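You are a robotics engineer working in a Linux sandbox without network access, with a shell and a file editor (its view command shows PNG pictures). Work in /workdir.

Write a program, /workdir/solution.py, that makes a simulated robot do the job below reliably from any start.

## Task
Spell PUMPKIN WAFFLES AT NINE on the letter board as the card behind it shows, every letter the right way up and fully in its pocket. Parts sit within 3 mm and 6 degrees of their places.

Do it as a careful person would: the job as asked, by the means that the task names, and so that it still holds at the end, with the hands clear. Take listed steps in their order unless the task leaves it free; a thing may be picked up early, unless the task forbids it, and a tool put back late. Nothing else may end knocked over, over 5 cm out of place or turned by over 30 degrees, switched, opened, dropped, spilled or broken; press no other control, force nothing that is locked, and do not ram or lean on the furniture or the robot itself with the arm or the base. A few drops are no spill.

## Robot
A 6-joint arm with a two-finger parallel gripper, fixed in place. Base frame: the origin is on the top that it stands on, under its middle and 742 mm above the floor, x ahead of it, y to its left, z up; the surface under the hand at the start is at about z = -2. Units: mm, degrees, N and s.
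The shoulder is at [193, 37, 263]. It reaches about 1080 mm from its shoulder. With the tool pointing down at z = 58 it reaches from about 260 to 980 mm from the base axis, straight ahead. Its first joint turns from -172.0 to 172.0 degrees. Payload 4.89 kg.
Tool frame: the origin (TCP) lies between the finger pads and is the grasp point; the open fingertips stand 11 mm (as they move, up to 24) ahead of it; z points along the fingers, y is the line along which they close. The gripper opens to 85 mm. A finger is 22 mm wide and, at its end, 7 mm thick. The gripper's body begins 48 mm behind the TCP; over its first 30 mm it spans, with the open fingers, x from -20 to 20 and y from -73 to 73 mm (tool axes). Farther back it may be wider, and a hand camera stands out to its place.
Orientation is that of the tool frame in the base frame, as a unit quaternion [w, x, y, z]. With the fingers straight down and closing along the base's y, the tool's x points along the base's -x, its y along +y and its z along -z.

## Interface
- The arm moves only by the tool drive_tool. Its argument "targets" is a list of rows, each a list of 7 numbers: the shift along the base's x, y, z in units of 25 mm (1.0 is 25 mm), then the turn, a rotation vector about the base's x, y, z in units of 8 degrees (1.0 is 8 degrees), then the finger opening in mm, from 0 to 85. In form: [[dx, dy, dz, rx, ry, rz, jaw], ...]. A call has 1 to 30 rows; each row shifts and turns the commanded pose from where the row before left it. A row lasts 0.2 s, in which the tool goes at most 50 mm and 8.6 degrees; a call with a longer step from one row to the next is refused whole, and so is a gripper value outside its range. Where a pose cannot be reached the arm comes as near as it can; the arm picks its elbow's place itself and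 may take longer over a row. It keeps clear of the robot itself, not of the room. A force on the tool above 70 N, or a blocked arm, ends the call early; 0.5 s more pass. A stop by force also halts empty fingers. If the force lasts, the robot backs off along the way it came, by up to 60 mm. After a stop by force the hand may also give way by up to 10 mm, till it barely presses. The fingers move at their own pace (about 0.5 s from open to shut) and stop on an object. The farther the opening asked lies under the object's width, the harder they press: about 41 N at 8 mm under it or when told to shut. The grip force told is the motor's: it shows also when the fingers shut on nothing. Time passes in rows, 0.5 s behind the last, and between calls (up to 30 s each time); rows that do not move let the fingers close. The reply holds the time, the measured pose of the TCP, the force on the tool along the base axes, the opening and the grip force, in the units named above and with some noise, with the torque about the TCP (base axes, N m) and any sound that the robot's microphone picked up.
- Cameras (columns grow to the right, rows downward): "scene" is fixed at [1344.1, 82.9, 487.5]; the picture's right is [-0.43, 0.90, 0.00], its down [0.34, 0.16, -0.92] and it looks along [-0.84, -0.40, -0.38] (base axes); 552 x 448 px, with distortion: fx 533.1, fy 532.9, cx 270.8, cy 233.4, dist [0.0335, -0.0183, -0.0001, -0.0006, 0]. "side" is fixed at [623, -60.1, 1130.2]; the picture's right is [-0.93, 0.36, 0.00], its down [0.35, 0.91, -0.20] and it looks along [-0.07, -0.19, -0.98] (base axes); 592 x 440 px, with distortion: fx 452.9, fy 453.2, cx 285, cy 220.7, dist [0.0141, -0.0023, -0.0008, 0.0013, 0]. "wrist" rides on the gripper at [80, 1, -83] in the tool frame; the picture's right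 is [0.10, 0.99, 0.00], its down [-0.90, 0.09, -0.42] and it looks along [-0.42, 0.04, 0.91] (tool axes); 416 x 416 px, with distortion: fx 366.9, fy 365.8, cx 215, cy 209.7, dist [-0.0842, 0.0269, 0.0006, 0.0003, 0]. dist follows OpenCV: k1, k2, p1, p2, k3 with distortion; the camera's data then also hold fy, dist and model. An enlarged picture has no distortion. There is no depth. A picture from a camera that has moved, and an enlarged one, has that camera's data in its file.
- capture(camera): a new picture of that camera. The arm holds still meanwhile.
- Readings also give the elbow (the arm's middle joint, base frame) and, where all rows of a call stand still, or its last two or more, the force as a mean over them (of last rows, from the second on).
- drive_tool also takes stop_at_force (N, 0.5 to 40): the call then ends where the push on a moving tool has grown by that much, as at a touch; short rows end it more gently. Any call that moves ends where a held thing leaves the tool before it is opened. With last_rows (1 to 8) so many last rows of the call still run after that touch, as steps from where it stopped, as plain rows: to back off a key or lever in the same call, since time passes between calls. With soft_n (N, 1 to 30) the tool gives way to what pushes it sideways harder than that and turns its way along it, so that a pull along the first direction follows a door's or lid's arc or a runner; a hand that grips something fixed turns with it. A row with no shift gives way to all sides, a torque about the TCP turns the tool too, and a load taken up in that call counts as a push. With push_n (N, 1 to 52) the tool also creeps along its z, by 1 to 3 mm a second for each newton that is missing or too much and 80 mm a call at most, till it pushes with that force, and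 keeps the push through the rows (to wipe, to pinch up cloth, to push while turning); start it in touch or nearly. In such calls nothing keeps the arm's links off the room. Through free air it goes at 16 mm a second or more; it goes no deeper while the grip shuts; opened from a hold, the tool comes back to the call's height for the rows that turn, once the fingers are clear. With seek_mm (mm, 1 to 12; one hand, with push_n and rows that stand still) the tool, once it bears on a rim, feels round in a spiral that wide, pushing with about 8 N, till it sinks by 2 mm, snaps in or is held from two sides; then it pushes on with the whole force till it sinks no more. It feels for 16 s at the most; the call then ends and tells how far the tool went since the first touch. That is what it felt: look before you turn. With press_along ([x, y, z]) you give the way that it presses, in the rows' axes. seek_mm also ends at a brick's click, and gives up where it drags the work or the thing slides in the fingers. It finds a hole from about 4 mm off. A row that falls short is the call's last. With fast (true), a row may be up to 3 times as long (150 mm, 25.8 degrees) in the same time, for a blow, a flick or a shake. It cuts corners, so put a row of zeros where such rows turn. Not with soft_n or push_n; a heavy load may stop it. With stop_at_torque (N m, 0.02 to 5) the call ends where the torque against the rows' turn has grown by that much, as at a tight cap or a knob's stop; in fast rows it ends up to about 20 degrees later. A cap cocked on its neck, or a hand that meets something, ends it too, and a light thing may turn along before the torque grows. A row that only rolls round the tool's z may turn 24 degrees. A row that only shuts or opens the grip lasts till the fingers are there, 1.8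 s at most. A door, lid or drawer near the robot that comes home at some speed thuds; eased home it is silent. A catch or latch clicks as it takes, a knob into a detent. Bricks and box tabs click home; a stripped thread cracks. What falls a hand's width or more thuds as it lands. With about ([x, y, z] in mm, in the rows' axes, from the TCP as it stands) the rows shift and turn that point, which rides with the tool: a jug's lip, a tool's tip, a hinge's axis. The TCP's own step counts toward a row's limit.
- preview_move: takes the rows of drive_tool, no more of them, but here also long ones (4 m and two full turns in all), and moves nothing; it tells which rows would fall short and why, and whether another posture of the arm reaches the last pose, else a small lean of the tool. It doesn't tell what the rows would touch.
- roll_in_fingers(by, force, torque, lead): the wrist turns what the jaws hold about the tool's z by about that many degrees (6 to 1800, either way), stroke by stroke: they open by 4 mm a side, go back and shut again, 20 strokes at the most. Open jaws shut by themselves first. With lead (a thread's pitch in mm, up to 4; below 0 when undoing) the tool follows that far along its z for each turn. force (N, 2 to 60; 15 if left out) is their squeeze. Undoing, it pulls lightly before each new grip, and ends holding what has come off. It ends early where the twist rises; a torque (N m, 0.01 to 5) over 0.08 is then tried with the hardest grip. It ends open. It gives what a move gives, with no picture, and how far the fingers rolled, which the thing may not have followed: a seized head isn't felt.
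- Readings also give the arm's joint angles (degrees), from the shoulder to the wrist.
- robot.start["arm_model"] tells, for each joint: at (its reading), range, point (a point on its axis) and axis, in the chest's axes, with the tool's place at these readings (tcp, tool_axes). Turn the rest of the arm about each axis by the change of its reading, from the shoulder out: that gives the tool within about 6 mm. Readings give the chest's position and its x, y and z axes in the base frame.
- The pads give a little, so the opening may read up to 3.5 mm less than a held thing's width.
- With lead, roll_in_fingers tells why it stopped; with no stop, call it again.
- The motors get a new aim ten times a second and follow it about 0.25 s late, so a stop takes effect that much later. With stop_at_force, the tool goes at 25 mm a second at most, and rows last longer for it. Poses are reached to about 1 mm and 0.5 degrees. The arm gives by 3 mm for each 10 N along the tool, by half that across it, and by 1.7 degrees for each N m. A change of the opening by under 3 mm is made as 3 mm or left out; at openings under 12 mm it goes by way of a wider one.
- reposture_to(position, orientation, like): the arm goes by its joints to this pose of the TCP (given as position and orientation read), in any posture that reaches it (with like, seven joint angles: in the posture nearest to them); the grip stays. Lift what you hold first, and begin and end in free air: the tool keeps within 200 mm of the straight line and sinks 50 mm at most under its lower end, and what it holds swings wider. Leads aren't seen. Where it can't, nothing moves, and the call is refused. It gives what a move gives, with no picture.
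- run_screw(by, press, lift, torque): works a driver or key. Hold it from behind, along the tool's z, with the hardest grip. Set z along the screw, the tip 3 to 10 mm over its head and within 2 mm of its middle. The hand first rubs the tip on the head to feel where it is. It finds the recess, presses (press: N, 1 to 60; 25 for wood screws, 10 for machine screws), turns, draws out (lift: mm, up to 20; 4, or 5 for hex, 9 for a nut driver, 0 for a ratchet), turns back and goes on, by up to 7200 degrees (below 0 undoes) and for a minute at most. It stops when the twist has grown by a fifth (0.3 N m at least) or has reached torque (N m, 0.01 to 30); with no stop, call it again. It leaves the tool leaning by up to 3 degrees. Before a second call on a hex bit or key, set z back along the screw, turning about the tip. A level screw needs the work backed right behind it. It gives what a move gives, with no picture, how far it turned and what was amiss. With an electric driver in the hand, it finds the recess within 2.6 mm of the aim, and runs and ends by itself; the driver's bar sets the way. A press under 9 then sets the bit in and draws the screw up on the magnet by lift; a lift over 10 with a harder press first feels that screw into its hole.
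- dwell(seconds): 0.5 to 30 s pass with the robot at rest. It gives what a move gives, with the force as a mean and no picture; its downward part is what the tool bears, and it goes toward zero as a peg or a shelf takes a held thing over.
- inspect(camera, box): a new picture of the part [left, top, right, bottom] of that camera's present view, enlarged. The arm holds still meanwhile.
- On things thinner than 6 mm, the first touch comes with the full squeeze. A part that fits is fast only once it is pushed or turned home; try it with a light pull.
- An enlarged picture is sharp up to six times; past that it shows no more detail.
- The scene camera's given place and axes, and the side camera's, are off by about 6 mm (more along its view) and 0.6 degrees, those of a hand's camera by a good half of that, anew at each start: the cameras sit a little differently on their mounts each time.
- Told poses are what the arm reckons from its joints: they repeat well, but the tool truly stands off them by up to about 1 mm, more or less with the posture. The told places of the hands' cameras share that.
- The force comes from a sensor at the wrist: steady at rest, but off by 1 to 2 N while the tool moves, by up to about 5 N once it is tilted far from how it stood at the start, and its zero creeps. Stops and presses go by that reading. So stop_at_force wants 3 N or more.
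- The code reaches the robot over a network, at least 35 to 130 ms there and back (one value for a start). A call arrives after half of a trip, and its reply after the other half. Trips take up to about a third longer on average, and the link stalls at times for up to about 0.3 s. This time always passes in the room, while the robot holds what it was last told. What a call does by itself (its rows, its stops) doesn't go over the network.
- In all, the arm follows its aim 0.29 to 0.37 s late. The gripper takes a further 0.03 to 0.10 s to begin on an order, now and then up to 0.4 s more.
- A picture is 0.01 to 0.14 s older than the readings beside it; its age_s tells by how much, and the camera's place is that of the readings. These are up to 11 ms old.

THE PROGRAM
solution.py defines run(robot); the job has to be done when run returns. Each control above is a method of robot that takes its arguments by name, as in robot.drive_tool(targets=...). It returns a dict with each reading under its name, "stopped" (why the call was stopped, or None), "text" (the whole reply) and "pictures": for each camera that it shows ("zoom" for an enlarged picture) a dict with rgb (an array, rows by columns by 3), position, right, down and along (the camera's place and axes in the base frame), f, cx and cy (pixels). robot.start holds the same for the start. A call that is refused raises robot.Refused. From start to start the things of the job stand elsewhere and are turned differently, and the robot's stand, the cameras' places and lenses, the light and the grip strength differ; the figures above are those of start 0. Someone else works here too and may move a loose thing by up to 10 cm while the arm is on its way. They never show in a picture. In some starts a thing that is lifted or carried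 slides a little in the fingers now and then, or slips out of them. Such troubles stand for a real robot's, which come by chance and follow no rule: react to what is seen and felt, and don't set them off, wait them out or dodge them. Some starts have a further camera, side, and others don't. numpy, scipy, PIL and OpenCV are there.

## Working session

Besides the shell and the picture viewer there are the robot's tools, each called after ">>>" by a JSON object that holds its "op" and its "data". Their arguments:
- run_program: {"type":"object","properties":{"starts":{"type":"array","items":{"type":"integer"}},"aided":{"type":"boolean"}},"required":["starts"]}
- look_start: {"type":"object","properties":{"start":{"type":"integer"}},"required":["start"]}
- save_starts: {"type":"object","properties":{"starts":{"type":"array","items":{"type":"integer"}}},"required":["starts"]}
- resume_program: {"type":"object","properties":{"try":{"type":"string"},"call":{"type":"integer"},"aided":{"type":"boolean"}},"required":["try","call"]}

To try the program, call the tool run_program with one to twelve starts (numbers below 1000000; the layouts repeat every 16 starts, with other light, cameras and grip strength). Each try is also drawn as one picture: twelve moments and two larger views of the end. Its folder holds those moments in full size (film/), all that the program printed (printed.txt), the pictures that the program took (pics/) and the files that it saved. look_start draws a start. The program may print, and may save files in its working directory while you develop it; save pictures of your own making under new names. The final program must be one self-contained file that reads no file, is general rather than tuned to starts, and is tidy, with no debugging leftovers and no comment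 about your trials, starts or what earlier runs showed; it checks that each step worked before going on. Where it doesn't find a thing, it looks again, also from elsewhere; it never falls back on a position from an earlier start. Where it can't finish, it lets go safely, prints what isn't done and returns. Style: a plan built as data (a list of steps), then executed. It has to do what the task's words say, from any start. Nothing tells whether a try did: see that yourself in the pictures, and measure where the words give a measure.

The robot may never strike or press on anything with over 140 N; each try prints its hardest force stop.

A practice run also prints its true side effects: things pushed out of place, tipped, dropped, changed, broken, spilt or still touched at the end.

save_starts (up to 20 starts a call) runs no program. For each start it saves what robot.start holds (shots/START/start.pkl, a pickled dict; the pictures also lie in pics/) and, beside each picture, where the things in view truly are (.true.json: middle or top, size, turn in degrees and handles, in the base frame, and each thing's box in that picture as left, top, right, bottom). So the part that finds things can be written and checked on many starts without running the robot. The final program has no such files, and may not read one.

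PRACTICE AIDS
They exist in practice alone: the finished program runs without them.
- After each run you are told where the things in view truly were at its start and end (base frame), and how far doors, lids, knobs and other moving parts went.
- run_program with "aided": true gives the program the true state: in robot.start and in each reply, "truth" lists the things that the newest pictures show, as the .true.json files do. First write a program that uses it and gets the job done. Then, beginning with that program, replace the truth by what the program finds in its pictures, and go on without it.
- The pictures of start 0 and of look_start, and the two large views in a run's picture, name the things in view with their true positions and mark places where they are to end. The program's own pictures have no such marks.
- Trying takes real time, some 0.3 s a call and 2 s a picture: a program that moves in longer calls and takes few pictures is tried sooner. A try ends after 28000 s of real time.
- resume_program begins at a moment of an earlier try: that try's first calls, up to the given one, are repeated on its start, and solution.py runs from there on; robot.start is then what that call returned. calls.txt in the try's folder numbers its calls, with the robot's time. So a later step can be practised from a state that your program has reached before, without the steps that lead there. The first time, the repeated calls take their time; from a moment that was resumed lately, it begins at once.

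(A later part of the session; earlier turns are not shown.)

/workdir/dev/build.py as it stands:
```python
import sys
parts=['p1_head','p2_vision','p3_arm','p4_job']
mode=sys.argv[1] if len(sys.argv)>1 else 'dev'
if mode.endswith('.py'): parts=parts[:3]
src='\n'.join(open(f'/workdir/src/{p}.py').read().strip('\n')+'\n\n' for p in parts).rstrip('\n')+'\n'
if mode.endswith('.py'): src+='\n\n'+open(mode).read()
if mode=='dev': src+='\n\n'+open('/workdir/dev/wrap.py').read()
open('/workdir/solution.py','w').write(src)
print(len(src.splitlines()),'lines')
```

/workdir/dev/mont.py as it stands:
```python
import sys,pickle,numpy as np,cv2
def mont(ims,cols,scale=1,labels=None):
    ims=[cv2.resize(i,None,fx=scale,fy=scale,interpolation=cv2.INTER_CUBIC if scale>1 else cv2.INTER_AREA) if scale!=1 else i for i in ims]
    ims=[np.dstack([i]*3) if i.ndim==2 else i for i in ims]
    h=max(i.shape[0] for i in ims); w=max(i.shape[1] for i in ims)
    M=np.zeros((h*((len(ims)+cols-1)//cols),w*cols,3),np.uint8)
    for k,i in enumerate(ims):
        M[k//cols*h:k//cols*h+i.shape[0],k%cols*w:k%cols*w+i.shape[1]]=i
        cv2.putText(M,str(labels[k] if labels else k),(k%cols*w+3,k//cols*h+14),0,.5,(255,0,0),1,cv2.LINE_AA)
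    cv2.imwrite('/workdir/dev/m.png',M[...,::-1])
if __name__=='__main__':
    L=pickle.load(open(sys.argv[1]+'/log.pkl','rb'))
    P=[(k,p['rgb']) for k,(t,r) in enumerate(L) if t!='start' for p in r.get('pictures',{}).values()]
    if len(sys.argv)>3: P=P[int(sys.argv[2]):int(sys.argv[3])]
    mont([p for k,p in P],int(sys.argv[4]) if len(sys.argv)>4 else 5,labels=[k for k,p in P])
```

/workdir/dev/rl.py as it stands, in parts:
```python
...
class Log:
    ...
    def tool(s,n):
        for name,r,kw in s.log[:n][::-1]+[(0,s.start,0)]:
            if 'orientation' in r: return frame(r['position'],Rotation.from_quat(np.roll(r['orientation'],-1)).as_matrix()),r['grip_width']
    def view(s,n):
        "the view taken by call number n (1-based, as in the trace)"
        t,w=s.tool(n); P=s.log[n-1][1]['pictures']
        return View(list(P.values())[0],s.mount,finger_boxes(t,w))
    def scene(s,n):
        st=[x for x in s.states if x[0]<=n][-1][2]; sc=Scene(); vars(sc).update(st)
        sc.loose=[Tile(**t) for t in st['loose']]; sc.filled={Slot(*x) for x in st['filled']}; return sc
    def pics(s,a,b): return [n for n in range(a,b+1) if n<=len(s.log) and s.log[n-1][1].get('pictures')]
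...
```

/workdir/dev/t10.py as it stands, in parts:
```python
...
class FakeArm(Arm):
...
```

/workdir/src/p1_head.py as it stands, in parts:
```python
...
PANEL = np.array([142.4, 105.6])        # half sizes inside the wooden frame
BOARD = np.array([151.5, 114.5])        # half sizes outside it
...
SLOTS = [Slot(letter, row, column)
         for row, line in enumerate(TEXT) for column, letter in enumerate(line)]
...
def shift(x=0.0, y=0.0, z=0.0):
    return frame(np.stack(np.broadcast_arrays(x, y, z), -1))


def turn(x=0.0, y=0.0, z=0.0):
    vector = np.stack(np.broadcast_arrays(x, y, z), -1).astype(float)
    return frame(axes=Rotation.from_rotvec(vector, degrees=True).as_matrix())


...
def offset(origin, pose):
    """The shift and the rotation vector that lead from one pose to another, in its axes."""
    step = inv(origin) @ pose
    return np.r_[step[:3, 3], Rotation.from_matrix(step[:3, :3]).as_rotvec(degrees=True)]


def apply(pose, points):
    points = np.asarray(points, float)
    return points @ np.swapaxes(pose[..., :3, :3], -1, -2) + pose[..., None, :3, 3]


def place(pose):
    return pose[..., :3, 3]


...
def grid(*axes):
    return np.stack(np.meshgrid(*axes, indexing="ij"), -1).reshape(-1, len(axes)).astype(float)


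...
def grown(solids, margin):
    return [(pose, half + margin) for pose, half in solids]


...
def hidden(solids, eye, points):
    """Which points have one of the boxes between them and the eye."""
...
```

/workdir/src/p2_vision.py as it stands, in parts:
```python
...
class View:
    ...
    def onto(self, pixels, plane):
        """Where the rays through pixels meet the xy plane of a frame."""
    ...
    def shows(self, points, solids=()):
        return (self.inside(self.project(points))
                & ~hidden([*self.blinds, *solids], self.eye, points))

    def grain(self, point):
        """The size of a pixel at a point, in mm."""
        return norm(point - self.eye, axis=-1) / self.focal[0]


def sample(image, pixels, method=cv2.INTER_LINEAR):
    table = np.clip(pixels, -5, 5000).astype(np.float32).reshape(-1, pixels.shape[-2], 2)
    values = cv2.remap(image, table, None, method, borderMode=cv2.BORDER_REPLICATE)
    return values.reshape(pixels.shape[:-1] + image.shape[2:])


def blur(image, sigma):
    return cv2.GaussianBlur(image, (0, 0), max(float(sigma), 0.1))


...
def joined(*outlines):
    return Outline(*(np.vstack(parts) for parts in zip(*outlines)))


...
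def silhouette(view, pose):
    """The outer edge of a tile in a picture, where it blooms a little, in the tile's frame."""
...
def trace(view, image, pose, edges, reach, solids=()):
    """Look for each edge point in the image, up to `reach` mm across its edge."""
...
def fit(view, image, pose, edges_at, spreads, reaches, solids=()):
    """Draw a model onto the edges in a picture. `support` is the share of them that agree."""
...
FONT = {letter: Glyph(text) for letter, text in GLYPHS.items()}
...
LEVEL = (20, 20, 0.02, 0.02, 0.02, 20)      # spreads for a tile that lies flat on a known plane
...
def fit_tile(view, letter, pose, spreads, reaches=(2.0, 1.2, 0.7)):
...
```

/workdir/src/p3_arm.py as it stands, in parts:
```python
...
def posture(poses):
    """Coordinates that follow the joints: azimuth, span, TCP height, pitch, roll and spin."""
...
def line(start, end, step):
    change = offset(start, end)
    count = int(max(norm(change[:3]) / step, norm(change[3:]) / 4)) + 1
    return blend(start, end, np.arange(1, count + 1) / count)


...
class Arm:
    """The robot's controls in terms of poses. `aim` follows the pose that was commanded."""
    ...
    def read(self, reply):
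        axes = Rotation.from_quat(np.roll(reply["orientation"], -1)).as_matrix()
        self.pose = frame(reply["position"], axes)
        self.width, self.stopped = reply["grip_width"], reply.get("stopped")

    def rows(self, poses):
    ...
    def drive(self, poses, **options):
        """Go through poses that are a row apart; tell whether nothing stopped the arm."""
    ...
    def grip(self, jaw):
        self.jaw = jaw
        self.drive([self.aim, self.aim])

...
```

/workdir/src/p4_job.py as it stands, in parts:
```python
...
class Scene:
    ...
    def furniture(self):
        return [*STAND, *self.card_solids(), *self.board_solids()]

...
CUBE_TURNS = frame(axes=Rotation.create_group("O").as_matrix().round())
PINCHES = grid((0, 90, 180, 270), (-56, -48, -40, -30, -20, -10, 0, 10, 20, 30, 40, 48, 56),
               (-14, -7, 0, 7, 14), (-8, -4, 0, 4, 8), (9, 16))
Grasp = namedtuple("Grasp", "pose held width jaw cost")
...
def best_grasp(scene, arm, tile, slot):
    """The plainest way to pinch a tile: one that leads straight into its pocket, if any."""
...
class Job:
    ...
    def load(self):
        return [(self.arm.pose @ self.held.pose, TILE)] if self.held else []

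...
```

```bash
cd /workdir/dev && cat > show.py <<'EOF'
from rl import *
L=Log(sys.argv[1])
for n in range(int(sys.argv[2]),int(sys.argv[3])+1):
    name,r,kw=L.log[n-1]
    if 'position' in r: print(n,name,len(kw.get('targets',[])),'jaw',kw['targets'][-1][6] if 'targets' in kw else '',{k:v for k,v in kw.items() if k!='targets'},r['position'],'w',r['grip_width'],'gf',r['grip_force'],'F',r['force'],'t',r['clock'],str(r['stopped'])[:60])
    else: print(n,name)
EOF
python3 show.py 11_4 326 339; python3 show.py 11_5 193 199;  python3 show.py 11_5 255 262; grep -A3 -B12 '^\[259\]' ../runs/011_start5/trace.txt | cut -c1-200; python3 - <<'EOF'
from rl import *
L=Log('11_4'); print(L.log[329][1]['text']); print([ (n,l) for n,l in enumerate(L.trace[:45])][26:])
EOF
```

```text
326 drive_tool 21 jaw 56.0 {} [502.5, -167.4, 88.3] w 55.9 gf 0.1 F [-0.2, -0.2, 0.1] t 572.3 None
327 capture
328 drive_tool 5 jaw 56.0 {} [502.0, -168.7, 45.8] w 55.9 gf 0.0 F [-0.3, 0.3, 0.0] t 574.1 None
329 drive_tool 5 jaw 56.0 {'stop_at_force': 7} [501.9, -168.7, 23.5] w 55.9 gf 0.0 F [0.5, -0.1, -0.2] t 575.8 None
330 drive_tool 2 jaw 26.0 {} [501.8, -168.7, 23.6] w 42.9 gf 32.0 F [-0.6, -0.5, 0.4] t 577.1 None
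331 drive_tool 2 jaw 56.0 {} [501.8, -168.6, 23.5] w 56.2 gf 0.1 F [-0.4, 0.0, 0.1] t 578.4 None
332 drive_tool 6 jaw 56.0 {} [501.7, -168.0, 87.9] w 56.2 gf 0.1 F [0.4, 0.1, -0.7] t 580.3 None
333 drive_tool 2 jaw 56.0 {} [501.8, -168.1, 87.6] w 56.2 gf 0.0 F [0.3, 0.1, -0.6] t 581.5 None
334 capture
335 drive_tool 5 jaw 56.0 {} [502.1, -168.9, 46.1] w 56.2 gf 0.1 F [0.0, -0.4, 0.0] t 583.3 None
336 drive_tool 5 jaw 56.0 {'stop_at_force': 7} [501.9, -168.8, 23.7] w 56.2 gf 0.1 F [-0.1, -0.4, -0.5] t 585.0 None
337 drive_tool 2 jaw 26.0 {} [501.9, -168.8, 23.9] w 42.9 gf 32.2 F [-0.2, -0.3, 0.1] t 586.3 None
338 drive_tool 2 jaw 56.0 {} [501.9, -168.8, 23.9] w 56.2 gf 0.1 F [-0.4, -0.3, -0.3] t 587.6 None
339 drive_tool 6 jaw 56.0 {} [501.9, -168.6, 86.9] w 56.2 gf 0.1 F [-0.3, -0.2, -0.8] t 589.6 None
193 drive_tool 10 jaw 56.0 {} [210.8, -136.8, 70.5] w 56.4 gf 0.1 F [0.8, 1.1, 0.3] t 350.4 None
194 capture
195 drive_tool 4 jaw 56.0 {} [186.1, -117.5, 42.0] w 56.4 gf 0.1 F [1.0, 0.5, 0.1] t 352.1 None
196 drive_tool 5 jaw 56.0 {'stop_at_force': 7} [185.9, -116.9, 19.8] w 56.4 gf 0.0 F [0.2, 0.4, 0.3] t 353.8 None
197 drive_tool 2 jaw 26.0 {} [186.0, -117.0, 20.0] w 42.8 gf 96.3 F [0.6, 0.7, 1.1] t 355.1 None
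198 drive_tool 2 jaw 56.0 {} [186.0, -117.0, 20.0] w 55.5 gf 0.0 F [0.5, 0.6, 0.0] t 356.4 None
199 drive_tool 6 jaw 56.0 {} [211.1, -135.3, 70.1] w 55.5 gf 0.2 F [0.6, 0.7, -0.8] t 358.3 None
255 drive_tool 7 jaw 26.0 {} [385.5, -122.1, 116.1] w 40.0 gf 96.2 F [0.0, -0.5, -0.4] t 446.6 None
256 capture
257 drive_tool 3 jaw 26.0 {} [389.9, -113.6, 78.5] w 40.0 gf 95.7 F [-0.4, -0.2, -0.1] t 448.0 None
258 drive_tool 4 jaw 26.0 {'stop_at_force': 6} [392.6, -111.8, 63.2] w 40.0 gf 95.6 F [-0.1, 0.2, -0.1] t 449.5 None
259 drive_tool 7 jaw 26.0 {'stop_at_force': 6} [393.1, -110.1, 53.4] w 40.0 gf 95.6 F [-0.6, 0.8, -0.8] t 451.7 stopped in row 7: the force on the tool passed its limit at 
260 drive_tool 2 jaw 49.0 {} [393.2, -110.2, 52.9] w 49.2 gf 0.1 F [0.1, 0.2, 0.0] t 453.0 None
261 drive_tool 6 jaw 49.0 {} [385.8, -121.4, 117.4] w 49.6 gf 0.2 F [-0.3, 0.2, -0.6] t 454.9 None
262 capture
[245]    reply: stopped in row 7: touch {} F [0.4, 0.3, 0.5] w 40.0 t 432.3
[245]    lowered [ 0.5  -0.17  0.07]
[247] insert True
[248] is_seated True S 1.00 [ 0.33 -0.48 -0.27 -0.58  0.47  0.17]
[248] == STEP put A in row 3, pocket 1 cpu 26
[248] best_grasp A at [ 485.94 -291.35    1.78] -41 cost 1.6 jaw 49.0 tilt 0
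[250] note AEFINNORT
[250] best_grasp A at [ 485.57 -292.06    1.78] -41 cost 1.6 jaw 49.0 tilt 0
[254] take None
[256] measure_held True slid [ 1.14 -0.21 -0.7  -0.02  0.62  0.03] at [-1.21  0.02 22.62]
[256] track support 1.00 n 82 moved [-0.38  1.28  0.    0.13]
[258]    lowered [0.5  0.19 9.76]
[259]    reply: stopped in row 7: the force on the tool passed its limit at 70 N (the readings are from after the stop); the commanded pose is now the measured one {} F [-0.6, 0.8, -0.8] w 40.0 t 451.
[259]    lowered [-0.26 -0.15 -0.17]
[261] insert True
[262] is_seated True A 1.00 [-0.85 -0.72  0.4  -0.51  0.13 -0.24]
[262] == STEP put T in row 3, pocket 2 cpu 26
clock: 577.1
position: [501.8, -168.7, 23.6]
orientation: [0.0, 0.975, -0.222, 0.001]
force: [-0.6, -0.5, 0.4]
mean force: [-0.29, -0.33, 0.47]
moment: [0.07, -0.05, -0.02]
grip_width: 42.9
grip_force: 32.0
joint angles: [-37.3, 29.9, 0.0, 129.0, 159.0, 90.0, 168.4]
elbow: [233.0, -123.0, 631.0]
joints allow a turn about the tool's z of: [0.0, -340.0]
chest position: [-0.0, 0.1, 263.0]
chest axes: [[1.0, 0.0, 0.0], [0.0, 1.0, 0.0], [0.0, 0.0, 1.0]]
[(26, '[26] spot_board support 0.99 err 0.25'), (27, '[26] calibrate n 8 level -7.08 tilt [11.94 -0.06  0.01] mount [-2.1  -0.27 -1.31 -0.3  -0.32 -0.13] err 0.18'), (28, '[26] == STEP measure the card cpu 11'), (29, '[29] locate [ 672.73 -399.56   83.22] -75.7 score 0.95'), (30, '[29] == STEP measure the wall cpu 13'), (31, '[33] locate_wall card at [-114.    7.] score 0.150'), (32, '[33] == STEP find the tiles cpu 15'), (33, '[35] note EFLNS'), (34, '[37] note AEEFKLNNNPS'), (35, '[39] note AEEFKLMNNNOPPSUW'), (36, '[41] note AEEFIIKLMNNNOPPRSUW'), (37, '[43] note AEEFIIKLMNNNOPPRSUW'), (38, '[45] note AEEFIIKLMNNNOPPRSUW'), (39, '[47] note AEEFIIKLMNNNOPPRSUW'), (40, '[49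] note AAEEFIIKLMNNNOPPRSTUW'), (41, '[51] note AAEEFIIKLMNNNOPPRSTUW'), (42, '[53] note AAEEFIIKLMNNNOPPRSTUW'), (43, '[55] note AAEEFIIKLMNNNOPPRSTUW'), (44, '[58] note AAEEFIIKLMNNNOPPRSTUW')]
```

```bash
cd /workdir/dev && python3 - <<'EOF'
from rl import *
L=Log('11_5'); print(L.log[258][1]['text'][:420]); print(L.log[258][2]); print(L.log[257][1]['stopped'],L.log[244][1]['stopped'])
EOF
python3 show.py 11_7 249 256; python3 show.py 11_7 356 364; python3 show.py 11_8 262 267; grep -E '^\[(24[89]|25.|26[0-2]|35[5-9]|36.)\]' ../runs/011_start7/trace.txt | cut -c1-150;  grep -E '^\[(26.|27[0-4])\]' ../runs/011_start8/trace.txt | cut -c1-150; grep -B3 -A3 "fell short" ../runs/011_start4/trace.txt; python3 show.py 11_4 54 58
```

```text
clock: 451.7
position: [393.1, -110.1, 53.4]
orientation: [0.038, 0.319, 0.942, 0.097]
force: [-0.6, 0.8, -0.8]
moment: [-0.06, -0.03, -0.03]
grip_width: 40.0
grip_force: 95.6
joint angles: [-49.8, 15.0, 0.0, 150.6, 163.5, 78.2, -12.6]
elbow: [136.0, -79.2, 674.0]
joints allow a turn about the tool's z of: [180.0, -160.0]
chest position: [-0.1, -0.1, 263.0]
chest axes: [[1.0, 0.0, -0.0001], [0.0, 1.0, 0.0], [0.0001, 
{'targets': [[0.008, 0.012, -0.08, 0.0, -0.0, -0.0, 26.0], [0.012, 0.016, -0.076, 0.0, -0.0, -0.0, 26.0], [0.008, 0.012, -0.08, 0.0, -0.0, -0.0, 26.0], [0.008, 0.012, -0.076, 0.0, -0.0, -0.0, 26.0], [0.012, 0.012, -0.08, 0.0, -0.0, -0.0, 26.0], [0.008, 0.016, -0.076, 0.0, -0.0, -0.0, 26.0], [0.008, 0.012, -0.08, 0.0, -0.0, -0.0, 26.0]], 'stop_at_force': 6}
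None stopped in row 7: the force on the tool changed by as much as was asked; the commanded pose now lies on the row's line, as far along as the tool got
249 capture
250 drive_tool 5 jaw 56.0 {} [772.3, -544.2, 48.3] w 56.8 gf 0.0 F [0.4, 0.4, 0.5] t 447.5 None
251 drive_tool 5 jaw 56.0 {'stop_at_force': 7} [772.4, -544.2, 26.1] w 56.8 gf 0.1 F [-0.5, 0.0, 0.6] t 449.3 None
252 drive_tool 2 jaw 26.0 {} [772.4, -544.2, 26.4] w 40.0 gf 52.6 F [-0.1, -0.3, 1.2] t 450.7 None
253 drive_tool 6 jaw 26.0 {} [772.0, -544.2, 90.4] w 40.0 gf 53.0 F [0.0, -0.2, -0.9] t 452.6 None
254 drive_tool 10 jaw 26.0 {} [720.7, -447.8, 105.7] w 25.6 gf 0.1 F [-1.1, -0.3, -0.8] t 454.2 stopped in row 5: the held thing left the tool; the commande
255 drive_tool 12 jaw 85.0 {} [753.8, -407.2, 267.3] w 84.8 gf 0.1 F [-0.3, 0.5, -0.1] t 457.9 None
256 capture
356 drive_tool 9 jaw 48.0 {} [258.6, -114.7, 86.4] w 48.4 gf 0.0 F [1.3, -0.2, 0.0] t 626.8 None
357 capture
358 drive_tool 4 jaw 48.0 {} [250.7, -102.7, 46.9] w 48.4 gf 0.1 F [0.5, -0.8, 0.5] t 628.6 None
359 drive_tool 5 jaw 48.0 {'stop_at_force': 7} [251.0, -102.5, 25.1] w 48.4 gf 0.0 F [-0.2, -0.6, 0.8] t 630.4 None
360 drive_tool 2 jaw 18.0 {} [251.3, -103.2, 25.1] w 32.0 gf 52.9 F [1.0, -0.8, 16.9] t 631.9 None
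361 drive_tool 6 jaw 18.0 {} [259.4, -114.9, 86.8] w 32.0 gf 52.5 F [0.1, -0.3, -0.8] t 633.8 None
362 drive_tool 8 jaw 18.0 {} [307.0, -268.6, 86.8] w 18.4 gf 0.1 F [0.0, -0.1, 0.0] t 635.7 stopped in row 7: the held thing left the tool; the commande
363 drive_tool 10 jaw 85.0 {} [366.2, -318.8, 266.5] w 85.2 gf 0.1 F [0.8, -0.6, 0.3] t 639.0 None
364 capture
262 drive_tool 4 jaw 56.0 {} [300.2, -105.7, 44.9] w 56.3 gf 0.0 F [-0.3, 0.6, 1.3] t 483.2 None
263 drive_tool 5 jaw 56.0 {'stop_at_force': 7} [300.2, -105.9, 22.8] w 56.3 gf 0.1 F [-0.1, 0.8, 1.0] t 485.0 None
264 drive_tool 2 jaw 26.0 {} [300.2, -105.8, 23.0] w 40.0 gf 85.4 F [0.4, -0.3, 2.6] t 486.6 None
265 drive_tool 6 jaw 26.0 {} [304.4, -110.8, 77.8] w 26.4 gf 0.2 F [0.1, 0.6, 1.1] t 488.2 stopped in row 6: the held thing left the tool; the commande
266 drive_tool 9 jaw 85.0 {} [333.2, -248.3, 255.7] w 85.1 gf 0.1 F [-0.8, 0.2, -0.8] t 491.3 None
267 capture
[249] note AEFINNOPRST
[249] best_grasp S at [ 772.   -544.26    4.6 ] 9 cost 0.1 jaw 56.0 tilt 0
[253] take None
[254]    reply: stopped in row 5: the held thing left the tool; the commanded pose is now the measured one {} F [-1.1, -0.3, -0.8] w 25.6 t 454.2
[254] insert RAISED the S slipped out of the fingers
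[256] note AEFINNOPRST
[256] best_grasp S at [ 779.52 -512.1     4.6 ] -42 cost 0.4 jaw 56.0 tilt 0
[258] note AEFINNOPRST
[258] best_grasp S at [ 779.66 -512.59    4.6 ] -41 cost 0.1 jaw 56.0 tilt 0
[262] take None
[355] take RAISED the fingers did not get hold of its tile
[355] == STEP put E in row 3, pocket 7 cpu 30
[355] best_grasp E at [248.5  -99.57   4.6 ] -146 cost 12.0 jaw 48.0 tilt 20
[357] note EFNNOPR
[357] best_grasp E at [248.54 -99.35   4.6 ] -146 cost 11.7 jaw 48.0 tilt 20
[361] take None
[361] insert False
[362]    reply: stopped in row 7: the held thing left the tool; the commanded pose is now the measured one {} F [0.0, -0.1, 0.0] w 18.4 t 635.7
[362] set_down RAISED the E slipped out of the fingers
[364] note EFNNOPR
[364] best_grasp E at [ 285.8  -182.19    4.6 ] 142 cost 1.7 jaw 56.0 tilt 0
[366] note EFNNOPR
[366] best_grasp E at [ 285.52 -182.44    4.6 ] 143 cost 1.1 jaw 56.0 tilt 0
[261] note AEINNORT
[261] best_grasp A at [ 299.04 -104.53    4.18] -49 cost 10.9 jaw 56.0 tilt 10
[265]    reply: stopped in row 6: the held thing left the tool; the commanded pose is now the measured one {} F [0.1, 0.6, 1.1] w 26.4 t 488.2
[265] take RAISED the A slipped out of the fingers
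[267] note AEINNORT
[267] best_grasp A at [ 301.95 -106.1     4.18] -36 cost 11.0 jaw 56.0 tilt 10
[269] note AEINNORT
[269] best_grasp A at [ 302.65 -106.05    4.18] -36 cost 10.9 jaw 56.0 tilt 10
[273] take None
54 drive_tool 13 jaw 85.0 {} [494.7, -55.7, 253.5] w 85.1 gf 0.1 F [-1.4, -2.6, -0.1] t 100.1 None
55 capture
56 drive_tool 9 jaw 85.0 {} [277.1, 85.5, 253.9] w 85.1 gf 0.0 F [-1.6, -2.5, 0.2] t 102.9 None
57 drive_tool 15 jaw 85.0 {} [288.4, -341.7, 302.2] w 85.1 gf 0.1 F [-1.0, 0.9, 1.4] t 106.7 None
58 capture
```

```bash
cd /workdir/dev && python3 - <<'EOF'
from rl import *
L=Log('11_4'); r=L.log[55][1]; print(r['text']); T=np.array(L.log[55][2]['targets']); print(T); print(np.array(L.log[53][1]['position'])+T[:,:3].sum(0)*25); print(posture(L.tool(56)[0][None]), posture(L.tool(54)[0][None]))
EOF
cat > e2.py <<'EOF'
def run(robot):
    arm = Arm(robot); arm.jaw = 26.0
    top = arm.pose
    for step in (2, 1):
        for limit in (40, 30, 20, 14):
            arm.drive(line(arm.aim, top @ shift(z=5.8), 2))
            t0 = robot.dwell(seconds=0.5)["clock"]
            r = robot.drive_tool(targets=arm.rows(line(arm.aim, top @ shift(z=12.8), step)), stop_at_force=limit)
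            arm.read(r); arm.aim = arm.pose
            print(step, limit, str(r["stopped"])[:75], r["force"], offset(top, arm.pose)[:3].round(1), round(r["clock"] - t0, 1))
EOF
cd .. && python3 dev/build.py dev/e2.py && sed -n 256,260p runs/011_start5/calls.txt | cut -c1-150
```

```text
clock: 102.9
position: [277.1, 85.5, 253.9]
orientation: [-0.327, 0.475, 0.793, 0.195]
force: [-1.6, -2.5, 0.2]
moment: [0.28, -0.2, -0.26]
grip_width: 85.1
grip_force: 0.0
joint angles: [-38.3, -21.4, 0.0, 136.4, 72.7, 73.8, 17.2]
elbow: [-57.9, 102.1, 658.9]
out of reach, approached as far as the arm can: row 9 (row 9: the arm would meet the robot's body; short by 15.0 mm and 2.0 degrees)
joints allow a turn about the tool's z of: [0.0, -120.0]
chest position: [-0.0, 0.1, 263.0]
chest axes: [[1.0, 0.0, 0.0], [0.0, 1.0, 0.0], [0.0, 0.0, 1.0]]
[[ 0.    0.    0.   -0.   -0.    0.   85.  ]
 [-0.62  0.49 -0.   -0.03  0.    0.25 85.  ]
 [-1.26  0.94 -0.   -0.05  0.    0.53 85.  ]
 [-1.28  0.9  -0.   -0.03  0.    0.53 85.  ]
 [-1.31  0.87 -0.   -0.01  0.01  0.53 85.  ]
 [-1.34  0.83  0.    0.01  0.    0.55 85.  ]
 [-1.36  0.79  0.    0.03  0.01  0.54 85.  ]
 [-1.38  0.75 -0.    0.05  0.01  0.55 85.  ]
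 [-0.7   0.36 -0.    0.03  0.    0.29 85.  ]]
[263.4  92.4 253.4]
[[-38.32 273.71 253.9   42.32  16.25 -17.19]] [[-43.27 471.67 253.5   34.19  30.66 -36.91]]
817 lines
256 446.7 s capture
257 448.0 s drive_tool
258 449.5 s drive_tool
259 451.7 s drive_tool
260 453.0 s drive_tool
```

>>> {"op": "resume_program", "data": {"try": "011_start5", "call": 259}}

```text
start 5: the program ran to its end; ended at 487 s after 25 calls; force stops 2, the hardest at 70 N; side effects: lb tile8 is still touched; picture: runs/012_start5/film.png
truly, at the start (base frame, mm): letter p tile middle [262.0, 269.0, 2.0], turned -16.0 degrees; letter u tile middle [780.0, -262.0, 2.0], turned -110.0 degrees; letter m tile middle [755.0, -185.0, 2.0], turned -121.0 degrees; letter p tile middle [581.0, -355.0, 2.0], turned -82.0 degrees; letter k tile middle [376.0, 104.0, 2.0], turned 107.0 degrees; letter i tile middle [971.0, -142.0, 2.0], turned 35.0 degrees; letter n tile middle [338.0, 35.0, 2.0], turned 92.0 degrees; letter w tile middle [631.0, 11.0, 2.0], turned -100.0 degrees; letter a tile middle [486.0, -292.0, 2.0], turned -41.0 degrees; letter f tile middle [509.0, 244.0, 2.0], turned -136.0 degrees; letter f tile middle [180.0, -112.0, 2.0], turned 136.0 degrees; letter l tile middle [877.0, -197.0, 2.0], turned 23.0 degrees; letter e tile middle [783.0, -108.0, 2.0], turned 24.0 degrees; letter s tile middle [413.0, -345.0, 2.0], turned -103.0 degrees; letter a tile middle [717.0, -47.0, 2.0], turned -91.0 degrees; letter t tile middle [406.0, -237.0, 2.0], turned 56.0 degrees
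truly, at the end (base frame, mm): letter p tile middle [567.0, -74.0, 60.0], turned -38.0 degrees; letter u tile middle [507.0, -28.0, 60.0], turned -38.0 degrees; letter m tile middle [537.0, -51.0, 60.0], turned -38.0 degrees; letter p tile middle [477.0, -4.0, 60.0], turned -38.0 degrees; letter k tile middle [597.0, -97.0, 60.0], turned -38.0 degrees; letter i tile middle [971.0, -142.0, 2.0], turned 35.0 degrees; letter n tile middle [338.0, 35.0, 2.0], turned 92.0 degrees; letter w tile middle [437.0, -56.0, 46.0], turned -38.0 degrees; letter a tile middle [397.0, -108.0, 32.0], turned -37.0 degrees; letter f tile middle [497.0, -102.0, 46.0], turned -38.0 degrees; letter f tile middle [179.0, -114.0, 2.0], turned 138.0 degrees; letter l tile middle [557.0, -149.0, 46.0], turned -38.0 degrees; letter e tile middle [587.0, -172.0, 46.0], turned -38.0 degrees; letter s tile middle [617.0, -195.0, 46.0], turned -38.0 degrees; letter a tile middle [467.0, -79.0, 46.0], turned -38.0 degrees; letter t tile middle [406.0, -237.0, 2.0], turned 56.0 degrees
2 40 stopped in row 7: the force on the tool changed by as much as was asked; th [0.4, -0.2, -0.5] [-0.6 -0.1  0.6] 2.2
2 30 stopped in row 6: the force on the tool changed by as much as was asked; th [0.4, -0.2, -0.9] [-0.4  0.4  0.3] 1.8
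2 20 stopped in row 5: the force on the tool changed by as much as was asked; th [-1.3, 0.4, 2.9] [-0.6  0.3  0.5] 1.6
2 14 stopped in row 4: the force on the tool changed by as much as was asked; th [0.2, 0.2, 1.3] [-0.6  0.5  0.4] 1.3
1 40 stopped in row 12: the force on the tool changed by as much as was asked; t [-1.2, 0.5, 3.4] [-0.9  0.   0.3] 3.0
1 30 stopped in row 10: the force on the tool changed by as much as was asked; t [-2.0, 2.1, 11.5] [-0.2 -0.5  0.3] 2.5
1 20 stopped in row 6: the force on the tool changed by as much as was asked; th [0.3, -0.1, 1.0] [-0.5 -0.4  0.5] 1.7
1 14 stopped in row 5: the force on the tool changed by as much as was asked; th [0.1, 0.2, 0.1] [-0.6 -0.4  0.3] 1.7
```

```bash
cd /workdir && cat > dev/e2.py <<'EOF'
def run(robot):
    arm = Arm(robot); arm.jaw = 26.0
    top = arm.pose
    for step, depth in ((2, 4), (1, 3), (1, 2), (0.5, 2)):
        for limit in (40, 30, 20, 12):
            arm.drive(line(arm.aim, top @ shift(z=-4), 2))
            r = robot.drive_tool(targets=arm.rows(line(arm.aim, top @ shift(z=depth), step)), stop_at_force=limit)
            arm.read(r); arm.aim = arm.pose if r["stopped"] else top @ shift(z=depth)
            print(step, depth, limit, str(r["stopped"])[:60], r["force"], offset(top, arm.pose)[:3].round(1))
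    arm.drive(line(arm.aim, top, 2)); arm.grip(49); arm.drive(line(arm.aim, top @ shift(z=-40), 10))
EOF
python3 dev/build.py dev/e2.py
```

```text
817 lines
```

>>> {"op": "resume_program", "data": {"try": "011_start5", "call": 259}}

```text
start 5: the program ran to its end; ended at 515 s after 36 calls; force stops 2, the hardest at 70 N; side effects: none; picture: runs/013_start5/film.png
truly, at the start (base frame, mm): letter p tile middle [262.0, 269.0, 2.0], turned -16.0 degrees; letter u tile middle [780.0, -262.0, 2.0], turned -110.0 degrees; letter m tile middle [755.0, -185.0, 2.0], turned -121.0 degrees; letter p tile middle [581.0, -355.0, 2.0], turned -82.0 degrees; letter k tile middle [376.0, 104.0, 2.0], turned 107.0 degrees; letter i tile middle [971.0, -142.0, 2.0], turned 35.0 degrees; letter n tile middle [338.0, 35.0, 2.0], turned 92.0 degrees; letter w tile middle [631.0, 11.0, 2.0], turned -100.0 degrees; letter a tile middle [486.0, -292.0, 2.0], turned -41.0 degrees; letter f tile middle [509.0, 244.0, 2.0], turned -136.0 degrees; letter f tile middle [180.0, -112.0, 2.0], turned 136.0 degrees; letter l tile middle [877.0, -197.0, 2.0], turned 23.0 degrees; letter e tile middle [783.0, -108.0, 2.0], turned 24.0 degrees; letter s tile middle [413.0, -345.0, 2.0], turned -103.0 degrees; letter a tile middle [717.0, -47.0, 2.0], turned -91.0 degrees; letter t tile middle [406.0, -237.0, 2.0], turned 56.0 degrees
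truly, at the end (base frame, mm): letter p tile middle [567.0, -74.0, 60.0], turned -38.0 degrees; letter u tile middle [507.0, -27.0, 60.0], turned -38.0 degrees; letter m tile middle [537.0, -50.0, 60.0], turned -38.0 degrees; letter p tile middle [477.0, -4.0, 60.0], turned -38.0 degrees; letter k tile middle [597.0, -97.0, 60.0], turned -38.0 degrees; letter i tile middle [971.0, -142.0, 2.0], turned 35.0 degrees; letter n tile middle [338.0, 35.0, 2.0], turned 92.0 degrees; letter w tile middle [437.0, -56.0, 46.0], turned -38.0 degrees; letter a tile middle [396.0, -107.0, 32.0], turned -38.0 degrees; letter f tile middle [497.0, -102.0, 46.0], turned -38.0 degrees; letter f tile middle [179.0, -114.0, 2.0], turned 138.0 degrees; letter l tile middle [557.0, -149.0, 46.0], turned -38.0 degrees; letter e tile middle [587.0, -172.0, 46.0], turned -38.0 degrees; letter s tile middle [617.0, -195.0, 46.0], turned -38.0 degrees; letter a tile middle [467.0, -79.0, 46.0], turned -38.0 degrees; letter t tile middle [406.0, -237.0, 2.0], turned 56.0 degrees
2 4 40 None [-1.7, 1.2, 14.3] [-0.8 -0.2  0.6]
2 4 30 None [-4.0, 0.3, 11.7] [-0.6 -0.2  0.4]
2 4 20 stopped in row 4: the force on the tool changed by as much a [-0.1, 0.0, 0.3] [-0.2 -0.2  0.5]
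2 4 12 stopped in row 5: the force on the tool changed by as much a [0.2, 0.1, 0.6] [-0.6 -0.3  0.6]
1 3 40 None [0.4, -1.5, 5.3] [0.2 0.2 0.4]
1 3 30 None [-0.2, 0.7, 5.6] [0.  0.4 0.4]
1 3 20 None [-1.8, 0.3, 8.0] [0.  0.4 0.4]
1 3 12 None [-0.4, -1.5, 5.2] [-0.3  0.4  0.5]
1 2 40 None [-1.1, -1.7, 4.2] [ 0.1 -0.   0.4]
1 2 30 None [-0.7, -1.5, 4.6] [-0.4 -0.1  0.5]
1 2 20 None [0.5, 0.4, 2.0] [-0.2 -0.1  0.6]
1 2 12 None [-1.0, 0.7, 4.9] [-0.4 -0.   0.6]
0.5 2 40 None [-0.1, 0.6, 3.1] [ 0.1 -0.3  0.3]
0.5 2 30 None [1.3, 0.5, 2.8] [-0.3 -0.3  0.3]
0.5 2 20 None [-1.2, 0.2, 2.7] [-0.2  0.1  0.3]
0.5 2 12 stopped in row 12: the force on the tool passed its limit at [-0.3, 0.0, 0.2] [-0.   0.   0.5]
```

```bash
cd /workdir && python3 - <<'EOF'
p='src/p4_job.py'; s=open(p).read()
s=s.replace('''PINCHES = grid((0, 90, 180, 270), (-56, -48, -40, -30, -20, -10, 0, 10, 20, 30, 40, 48, 56),
               (-14, -7, 0, 7, 14), (-8, -4, 0, 4, 8), (9, 16))''','''PINCHES = grid((0, 90, 180, 270), (-56, -48, -40, -30, -20, -10, 0, 10, 20, 30, 40, 48, 56),
               (0,), (-8, -4, 0, 4, 8), (9, 16))''')
open(p,'w').write(s)
EOF
cd dev && cat > t16.py <<'EOF'
from t10 import *
for run in sys.argv[1:]:
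    L=Log(run); n=[x[0] for x in L.states if x[1].startswith('put P')][0]; sc=L.scene(n); arm=FakeArm(L.tool(n)[0]); out=[]
    for t in sc.loose:
        sl=[s for s in SLOTS if s.letter==t.letter]
        if not sl: continue
        g=best_grasp(sc,arm,t,sl[0])
        if g.cost>9: out.append('%s%s %.0f'%(t.letter,place(t.pose)[:2].round(),g.cost))
    print(run,len(sc.loose),out)
EOF
python3 t16.py 9 10_1 10_2 10_3 11_4 11_5 11_6 11_7 11_8 11_9; for i in 4 5 6 7 8 9; do grep -A1 touch ../runs/011_start$i/trace.txt | grep lowered | head -5 | awk '{printf "%s ", $NF}'; echo; done
```

```text
9 22 ['W[ 183. -230.] 11', 'T[ 171. -157.] 13', 'P[ 265. -177.] 11', 'E[ 309. -322.] 10', 'I[ 848. -531.] 11']
10_1 22 ['N[567. 116.] 10', 'U[276. -63.] 12', 'E[540. 347.] 12']
10_2 22 ['E[ 938. -388.] 13', 'A[546. 144.] 13', 'N[222. 102.] 13', 'A[348. -33.] 11', 'M[1003. -177.] 13']
10_3 22 ['L[ 842. -502.] inf', 'T[ 529. -458.] 10', 'M[ 210. -242.] 11', 'U[ 394. -292.] 10', 'N[ 284. -171.] 11', 'I[ 793. -307.] 10', 'P[ 941. -287.] 11', 'F[1069. -265.] inf', 'P[ 102. -441.] 11']
11_4 22 ['S[ 170. -305.] 10', 'F[ 213. -197.] 19', 'A[ 502. -169.] 10', 'I[ 242. -149.] 12', 'T[ 290. -838.] 10', 'F[ 459. -947.] 14']
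11_5 22 ['N[338.  35.] 11', 'F[ 179. -112.] 16']
11_6 22 ['M[1018. -307.] 14', 'E[ 996. -127.] 12', 'N[ 960. -413.] 12']
11_7 22 ['I[ 307. -150.] 11', 'N[455.  -2.] 10', 'F[ 746. -403.] 10', 'A[ 901. -412.] 11', 'N[ 721. -318.] 10', 'K[1006. -289.] 13', 'E[249. -99.] 12']
11_8 22 ['A[ 299. -104.] 12', 'I[ 870. -546.] 13', 'N[ 877. -463.] 13', 'F[ 759. -652.] 12']
11_9 22 ['S[558. -85.] 11', 'P[185.  68.] 14', 'E[ 892. -585.] 14', 'A[ 776. -370.] 10', 'A[ 912. -422.] 12', 'N[524. 107.] 10']
-0.17] 0.33] 0.23] -0.11] -0.12] 
0.76] 0.36] ] -0.58] -0.27] 
] 0.21] -0.17] 0.28] -0.02] 
-0.05] 0.03] 0.24] 0.34] 0.56] 
-0.12] 0.33] -0.39] -0.27] 0.27] 
-0.35] 0.18] -0.07] -0.39] 0.14] 
```

```bash
cd /workdir/dev && ls ../shots/4 ../shots/4/pics && cat > t17.py <<'EOF'
from rl import *
import glob
def truth(start):
    T={}
    for f in glob.glob(f'/workdir/shots/{start}/pics/*.true.json'):
        d=json.load(open(f)); d=d if isinstance(d,list) else list(d.values())[0]
        for t in d:
            if 'tile' in t['name']: T[tuple(t['middle'])]=t
    return list(T.values())
if __name__=='__main__':
  print(truth(4)[0],len(truth(4)))
  for run in '9 10_1 10_2 10_3 11_4 11_5 11_6 11_7 11_8 11_9'.split():
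    L=Log(run); st=int(L.dir.split('start')[1]); TR=truth(st)
    for k,l in enumerate(L.trace):
        m=re.match(r'\[(\d+)\] best_grasp ([INS]) at \[(.*?)\] (\S+)',l)
        if not(m and 'take None' in ''.join(L.trace[k+1:k+3])): continue
        n=int(m[1]); x=np.array(m[3].split(),float); t=[t for t in TR if norm(np.array(t['middle'])[:2]-x[:2])<5]
        if not t or not L.log[n-1][1].get('pictures'): continue
        v=L.view(n)
        if not v.shows(x[None])[0] or v.grain(x)>.6: continue
        tk=[k for k in t[0] if 'turn' in k][0]; out=[]
        for a in (0,180):
            p=shift(*x)@turn(z=t[0][tk]+a); q=fit_tile(v,m[2],p,LEVEL)
            r=fit(v,v.blue,q.pose,lambda at:joined(FONT[m[2]].edges,silhouette(v,at)),LEVEL,(.7,)); out.append((q.score,r.error))
        print(run,m[2],'score diff %.4f'%(out[0][0]-out[1][0]),'err true %.3f false %.3f'%(out[0][1],out[1][1]))
EOF
python3 t17.py
```

```text
../shots/4:
pics
start.pkl

../shots/4/pics:
000_scene.json
000_scene.png
000_scene.true.json
000_side.json
000_side.png
000_side.true.json
000_wrist.json
000_wrist.png
000_wrist.true.jsonTraceback (most recent call last):
  File "/workdir/dev/t17.py", line 11, in <module>
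    print(truth(4)[0],len(truth(4)))
          ~~~~~^^^
  File "/workdir/dev/t17.py", line 7, in truth
    for t in d:
             ^
TypeError: 'float' object is not iterable
```

```bash
cd /workdir/dev && head -c 700 ../shots/4/pics/000_side.true.json; echo; python3 -c "
import json;d=json.load(open('../shots/4/pics/000_side.true.json'));print(d.keys())"
```

```text
{"time_s": 0.0, "things": [{"name": "letter p tile", "centre": [508.0, -45.0, 2.0], "size": [32.0, 40.0, 18.0], "yaw": 84.0, "tilt": 0, "foot_top_z": [-7.0, 11.0], "box": [265, 102, 278, 114]}, {"name": "letter u tile", "centre": [626.0, -646.0, 2.0], "size": [32.0, 40.0, 18.0], "yaw": -69.0, "tilt": 0, "foot_top_z": [-7.0, 11.0], "box": [368, 215, 383, 230]}, {"name": "letter m tile", "centre": [540.0, -674.0, 2.0], "size": [32.0, 40.0, 18.0], "yaw": 71.0, "tilt": 0, "foot_top_z": [-7.0, 11.0], "box": [352, 234, 366, 245]}, {"name": "letter p tile", "centre": [458.0, -784.0, 2.0], "size": [32.0, 40.0, 18.0], "yaw": 96.0, "tilt": 0, "foot_top_z": [-7.0, 11.0], "box": [347, 271, 363, 286]}, {
dict_keys(['time_s', 'things'])
```

```bash
cd /workdir/dev && sed -i "s/d=d if isinstance(d,list) else list(d.values())\[0\]/d=d['things']/; s/t\['middle'\]/t['centre']/g; s/if 'turn' in k/if 'yaw' in k/" t17.py && python3 t17.py; python3 - <<'EOF'
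import json,glob,collections
print(collections.Counter((t.get('tilt'),tuple(t['size'])) for f in glob.glob('/workdir/shots/*/pics/*.true.json') for t in json.load(open(f))['things']))
EOF
```

```text
{'name': 'letter p tile', 'centre': [508.0, -45.0, 2.0], 'size': [32.0, 40.0, 18.0], 'yaw': 84.0, 'tilt': 0, 'foot_top_z': [-7.0, 11.0], 'box': [378, 151, 392, 162]} 16
9 S score diff 0.0632 err true 0.183 false 0.372
9 N score diff 0.0021 err true 0.204 false 0.286
10_1 S score diff 0.0701 err true 0.200 false 0.408
10_1 I score diff 0.0011 err true 0.242 false 0.288
10_1 N score diff 0.0036 err true 0.179 false 0.291
10_2 S score diff 0.0749 err true 0.242 false 0.357
10_2 I score diff 0.0030 err true 0.213 false 0.240
10_2 N score diff 0.0026 err true 0.198 false 0.310
10_3 I score diff 0.0016 err true 0.316 false 0.338
10_3 S score diff 0.0465 err true 0.226 false 0.443
10_3 N score diff 0.0041 err true 0.201 false 0.306
11_4 I score diff 0.0018 err true 0.259 false 0.311
11_4 S score diff 0.0548 err true 0.220 false 0.469
11_5 S score diff 0.0654 err true 0.261 false 0.421
11_5 I score diff 0.0025 err true 0.200 false 0.225
11_5 N score diff 0.0003 err true 0.237 false 0.290
11_6 I score diff 0.0086 err true 0.216 false 0.366
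11_6 S score diff 0.0487 err true 0.234 false 0.421
11_6 N score diff 0.0033 err true 0.236 false 0.299
11_7 N score diff 0.0021 err true 0.213 false 0.250
11_7 S score diff 0.0693 err true 0.236 false 0.420
11_7 I score diff -0.0001 err true 0.287 false 0.334
11_8 S score diff 0.0563 err true 0.196 false 0.349
11_8 I score diff 0.0042 err true 0.203 false 0.269
11_9 I score diff 0.0015 err true 0.285 false 0.317
11_9 N score diff 0.0018 err true 0.220 false 0.278
11_9 S score diff 0.0520 err true 0.233 false 0.454
Counter({(0, (32.0, 40.0, 18.0)): 1728})
```

```bash
cd /workdir/dev && cat > t18.py <<'EOF'
from rl import *
ims=[]
for run in '9 10_1 10_2 10_3 11_4 11_5 11_6 11_7 11_8 11_9'.split():
    L=Log(run); n0=[x[0] for x in L.states if x[1].startswith('find the tiles')][0]; n1=[x[0] for x in L.states if x[1].startswith('put P')][0]; sc=L.scene(n1)
    D={k:[] for k in ('top','side','table','panel','frame')}
    for n in L.pics(n0+1,n1):
        v=L.view(n); px=grid(np.arange(2,416,2),np.arange(2,416,2)); W=v.onto(px,shift(z=sc.level)); c=sample(blur(v.rgb,.8),px)
        ok=v.shows(W,grown(sc.furniture(),5))&(apply(inv(sc.wall),W)[:,1]<-10)&(apply(inv(sc.wall),W)[:,1]>-650)&(norm(W-place(sc.board),axis=1)<500)
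        top=hidden([(t.pose@shift(z=9),np.array([14,18,.1])) for t in sc.loose],v.eye,W); topx=hidden([(t.pose@shift(z=9),np.array([18,22,.1])) for t in sc.loose],v.eye,W)
        body=hidden(grown([t.solid for t in sc.loose],-2),v.eye,W); near=hidden(grown([t.solid for t in sc.loose],3),v.eye,W)
        D['top'].append(c[ok&top&(c.mean(1)>np.percentile(c[ok&top].mean(1),40) if (ok&top).any() else False)]); D['side'].append(c[ok&body&~topx]); D['table'].append(c[ok&~near])
        B=v.onto(px,sc.board); b=np.abs(apply(inv(sc.board),B))[:,:2]; ok=v.shows(B)
        D['panel'].append(c[ok&(b<PANEL-3).all(1)]); D['frame'].append(c[ok&(b>PANEL+2).any(1)&(b<BOARD-2).all(1)])
    print(run,' | '.join('%s b/r %s g %s'%(k,np.percentile((lambda c:(c[:,2]+2)/(c[:,0]+2))(np.vstack(x)),(5,50,95)),np.percentile(np.vstack(x).mean(1),(5,50,95)).round().astype(int)) for k,x in D.items()))
    v=L.view(n0+4); r=blur(v.rgb,.8); ims+= [v.rgb.astype(np.uint8), np.dstack([np.clip((r[...,2]+2)/(r[...,0]+12)*255,0,255)]*3).astype(np.uint8)]
mont(ims,6,.62)
EOF
python3 t18.py
```

```text
Traceback (most recent call last):
  File "/workdir/dev/t18.py", line 7, in <module>
    v=L.view(n); px=grid(np.arange(2,416,2),np.arange(2,416,2)); W=v.onto(px,shift(z=sc.level)); c=sample(blur(v.rgb,.8),px)
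                                                                                                   ~~~~~~^^^^^^^^^^^^^^^^^^^
  File "<string>", line 234, in sample
cv2.error: OpenCV(4.12.0) /io/opencv/modules/imgproc/src/imgwarp.cpp:1713: error: (-215:Assertion failed) dst.cols < SHRT_MAX && dst.rows < SHRT_MAX && src.cols < SHRT_MAX && src.rows < SHRT_MAX in function 'remap'
```

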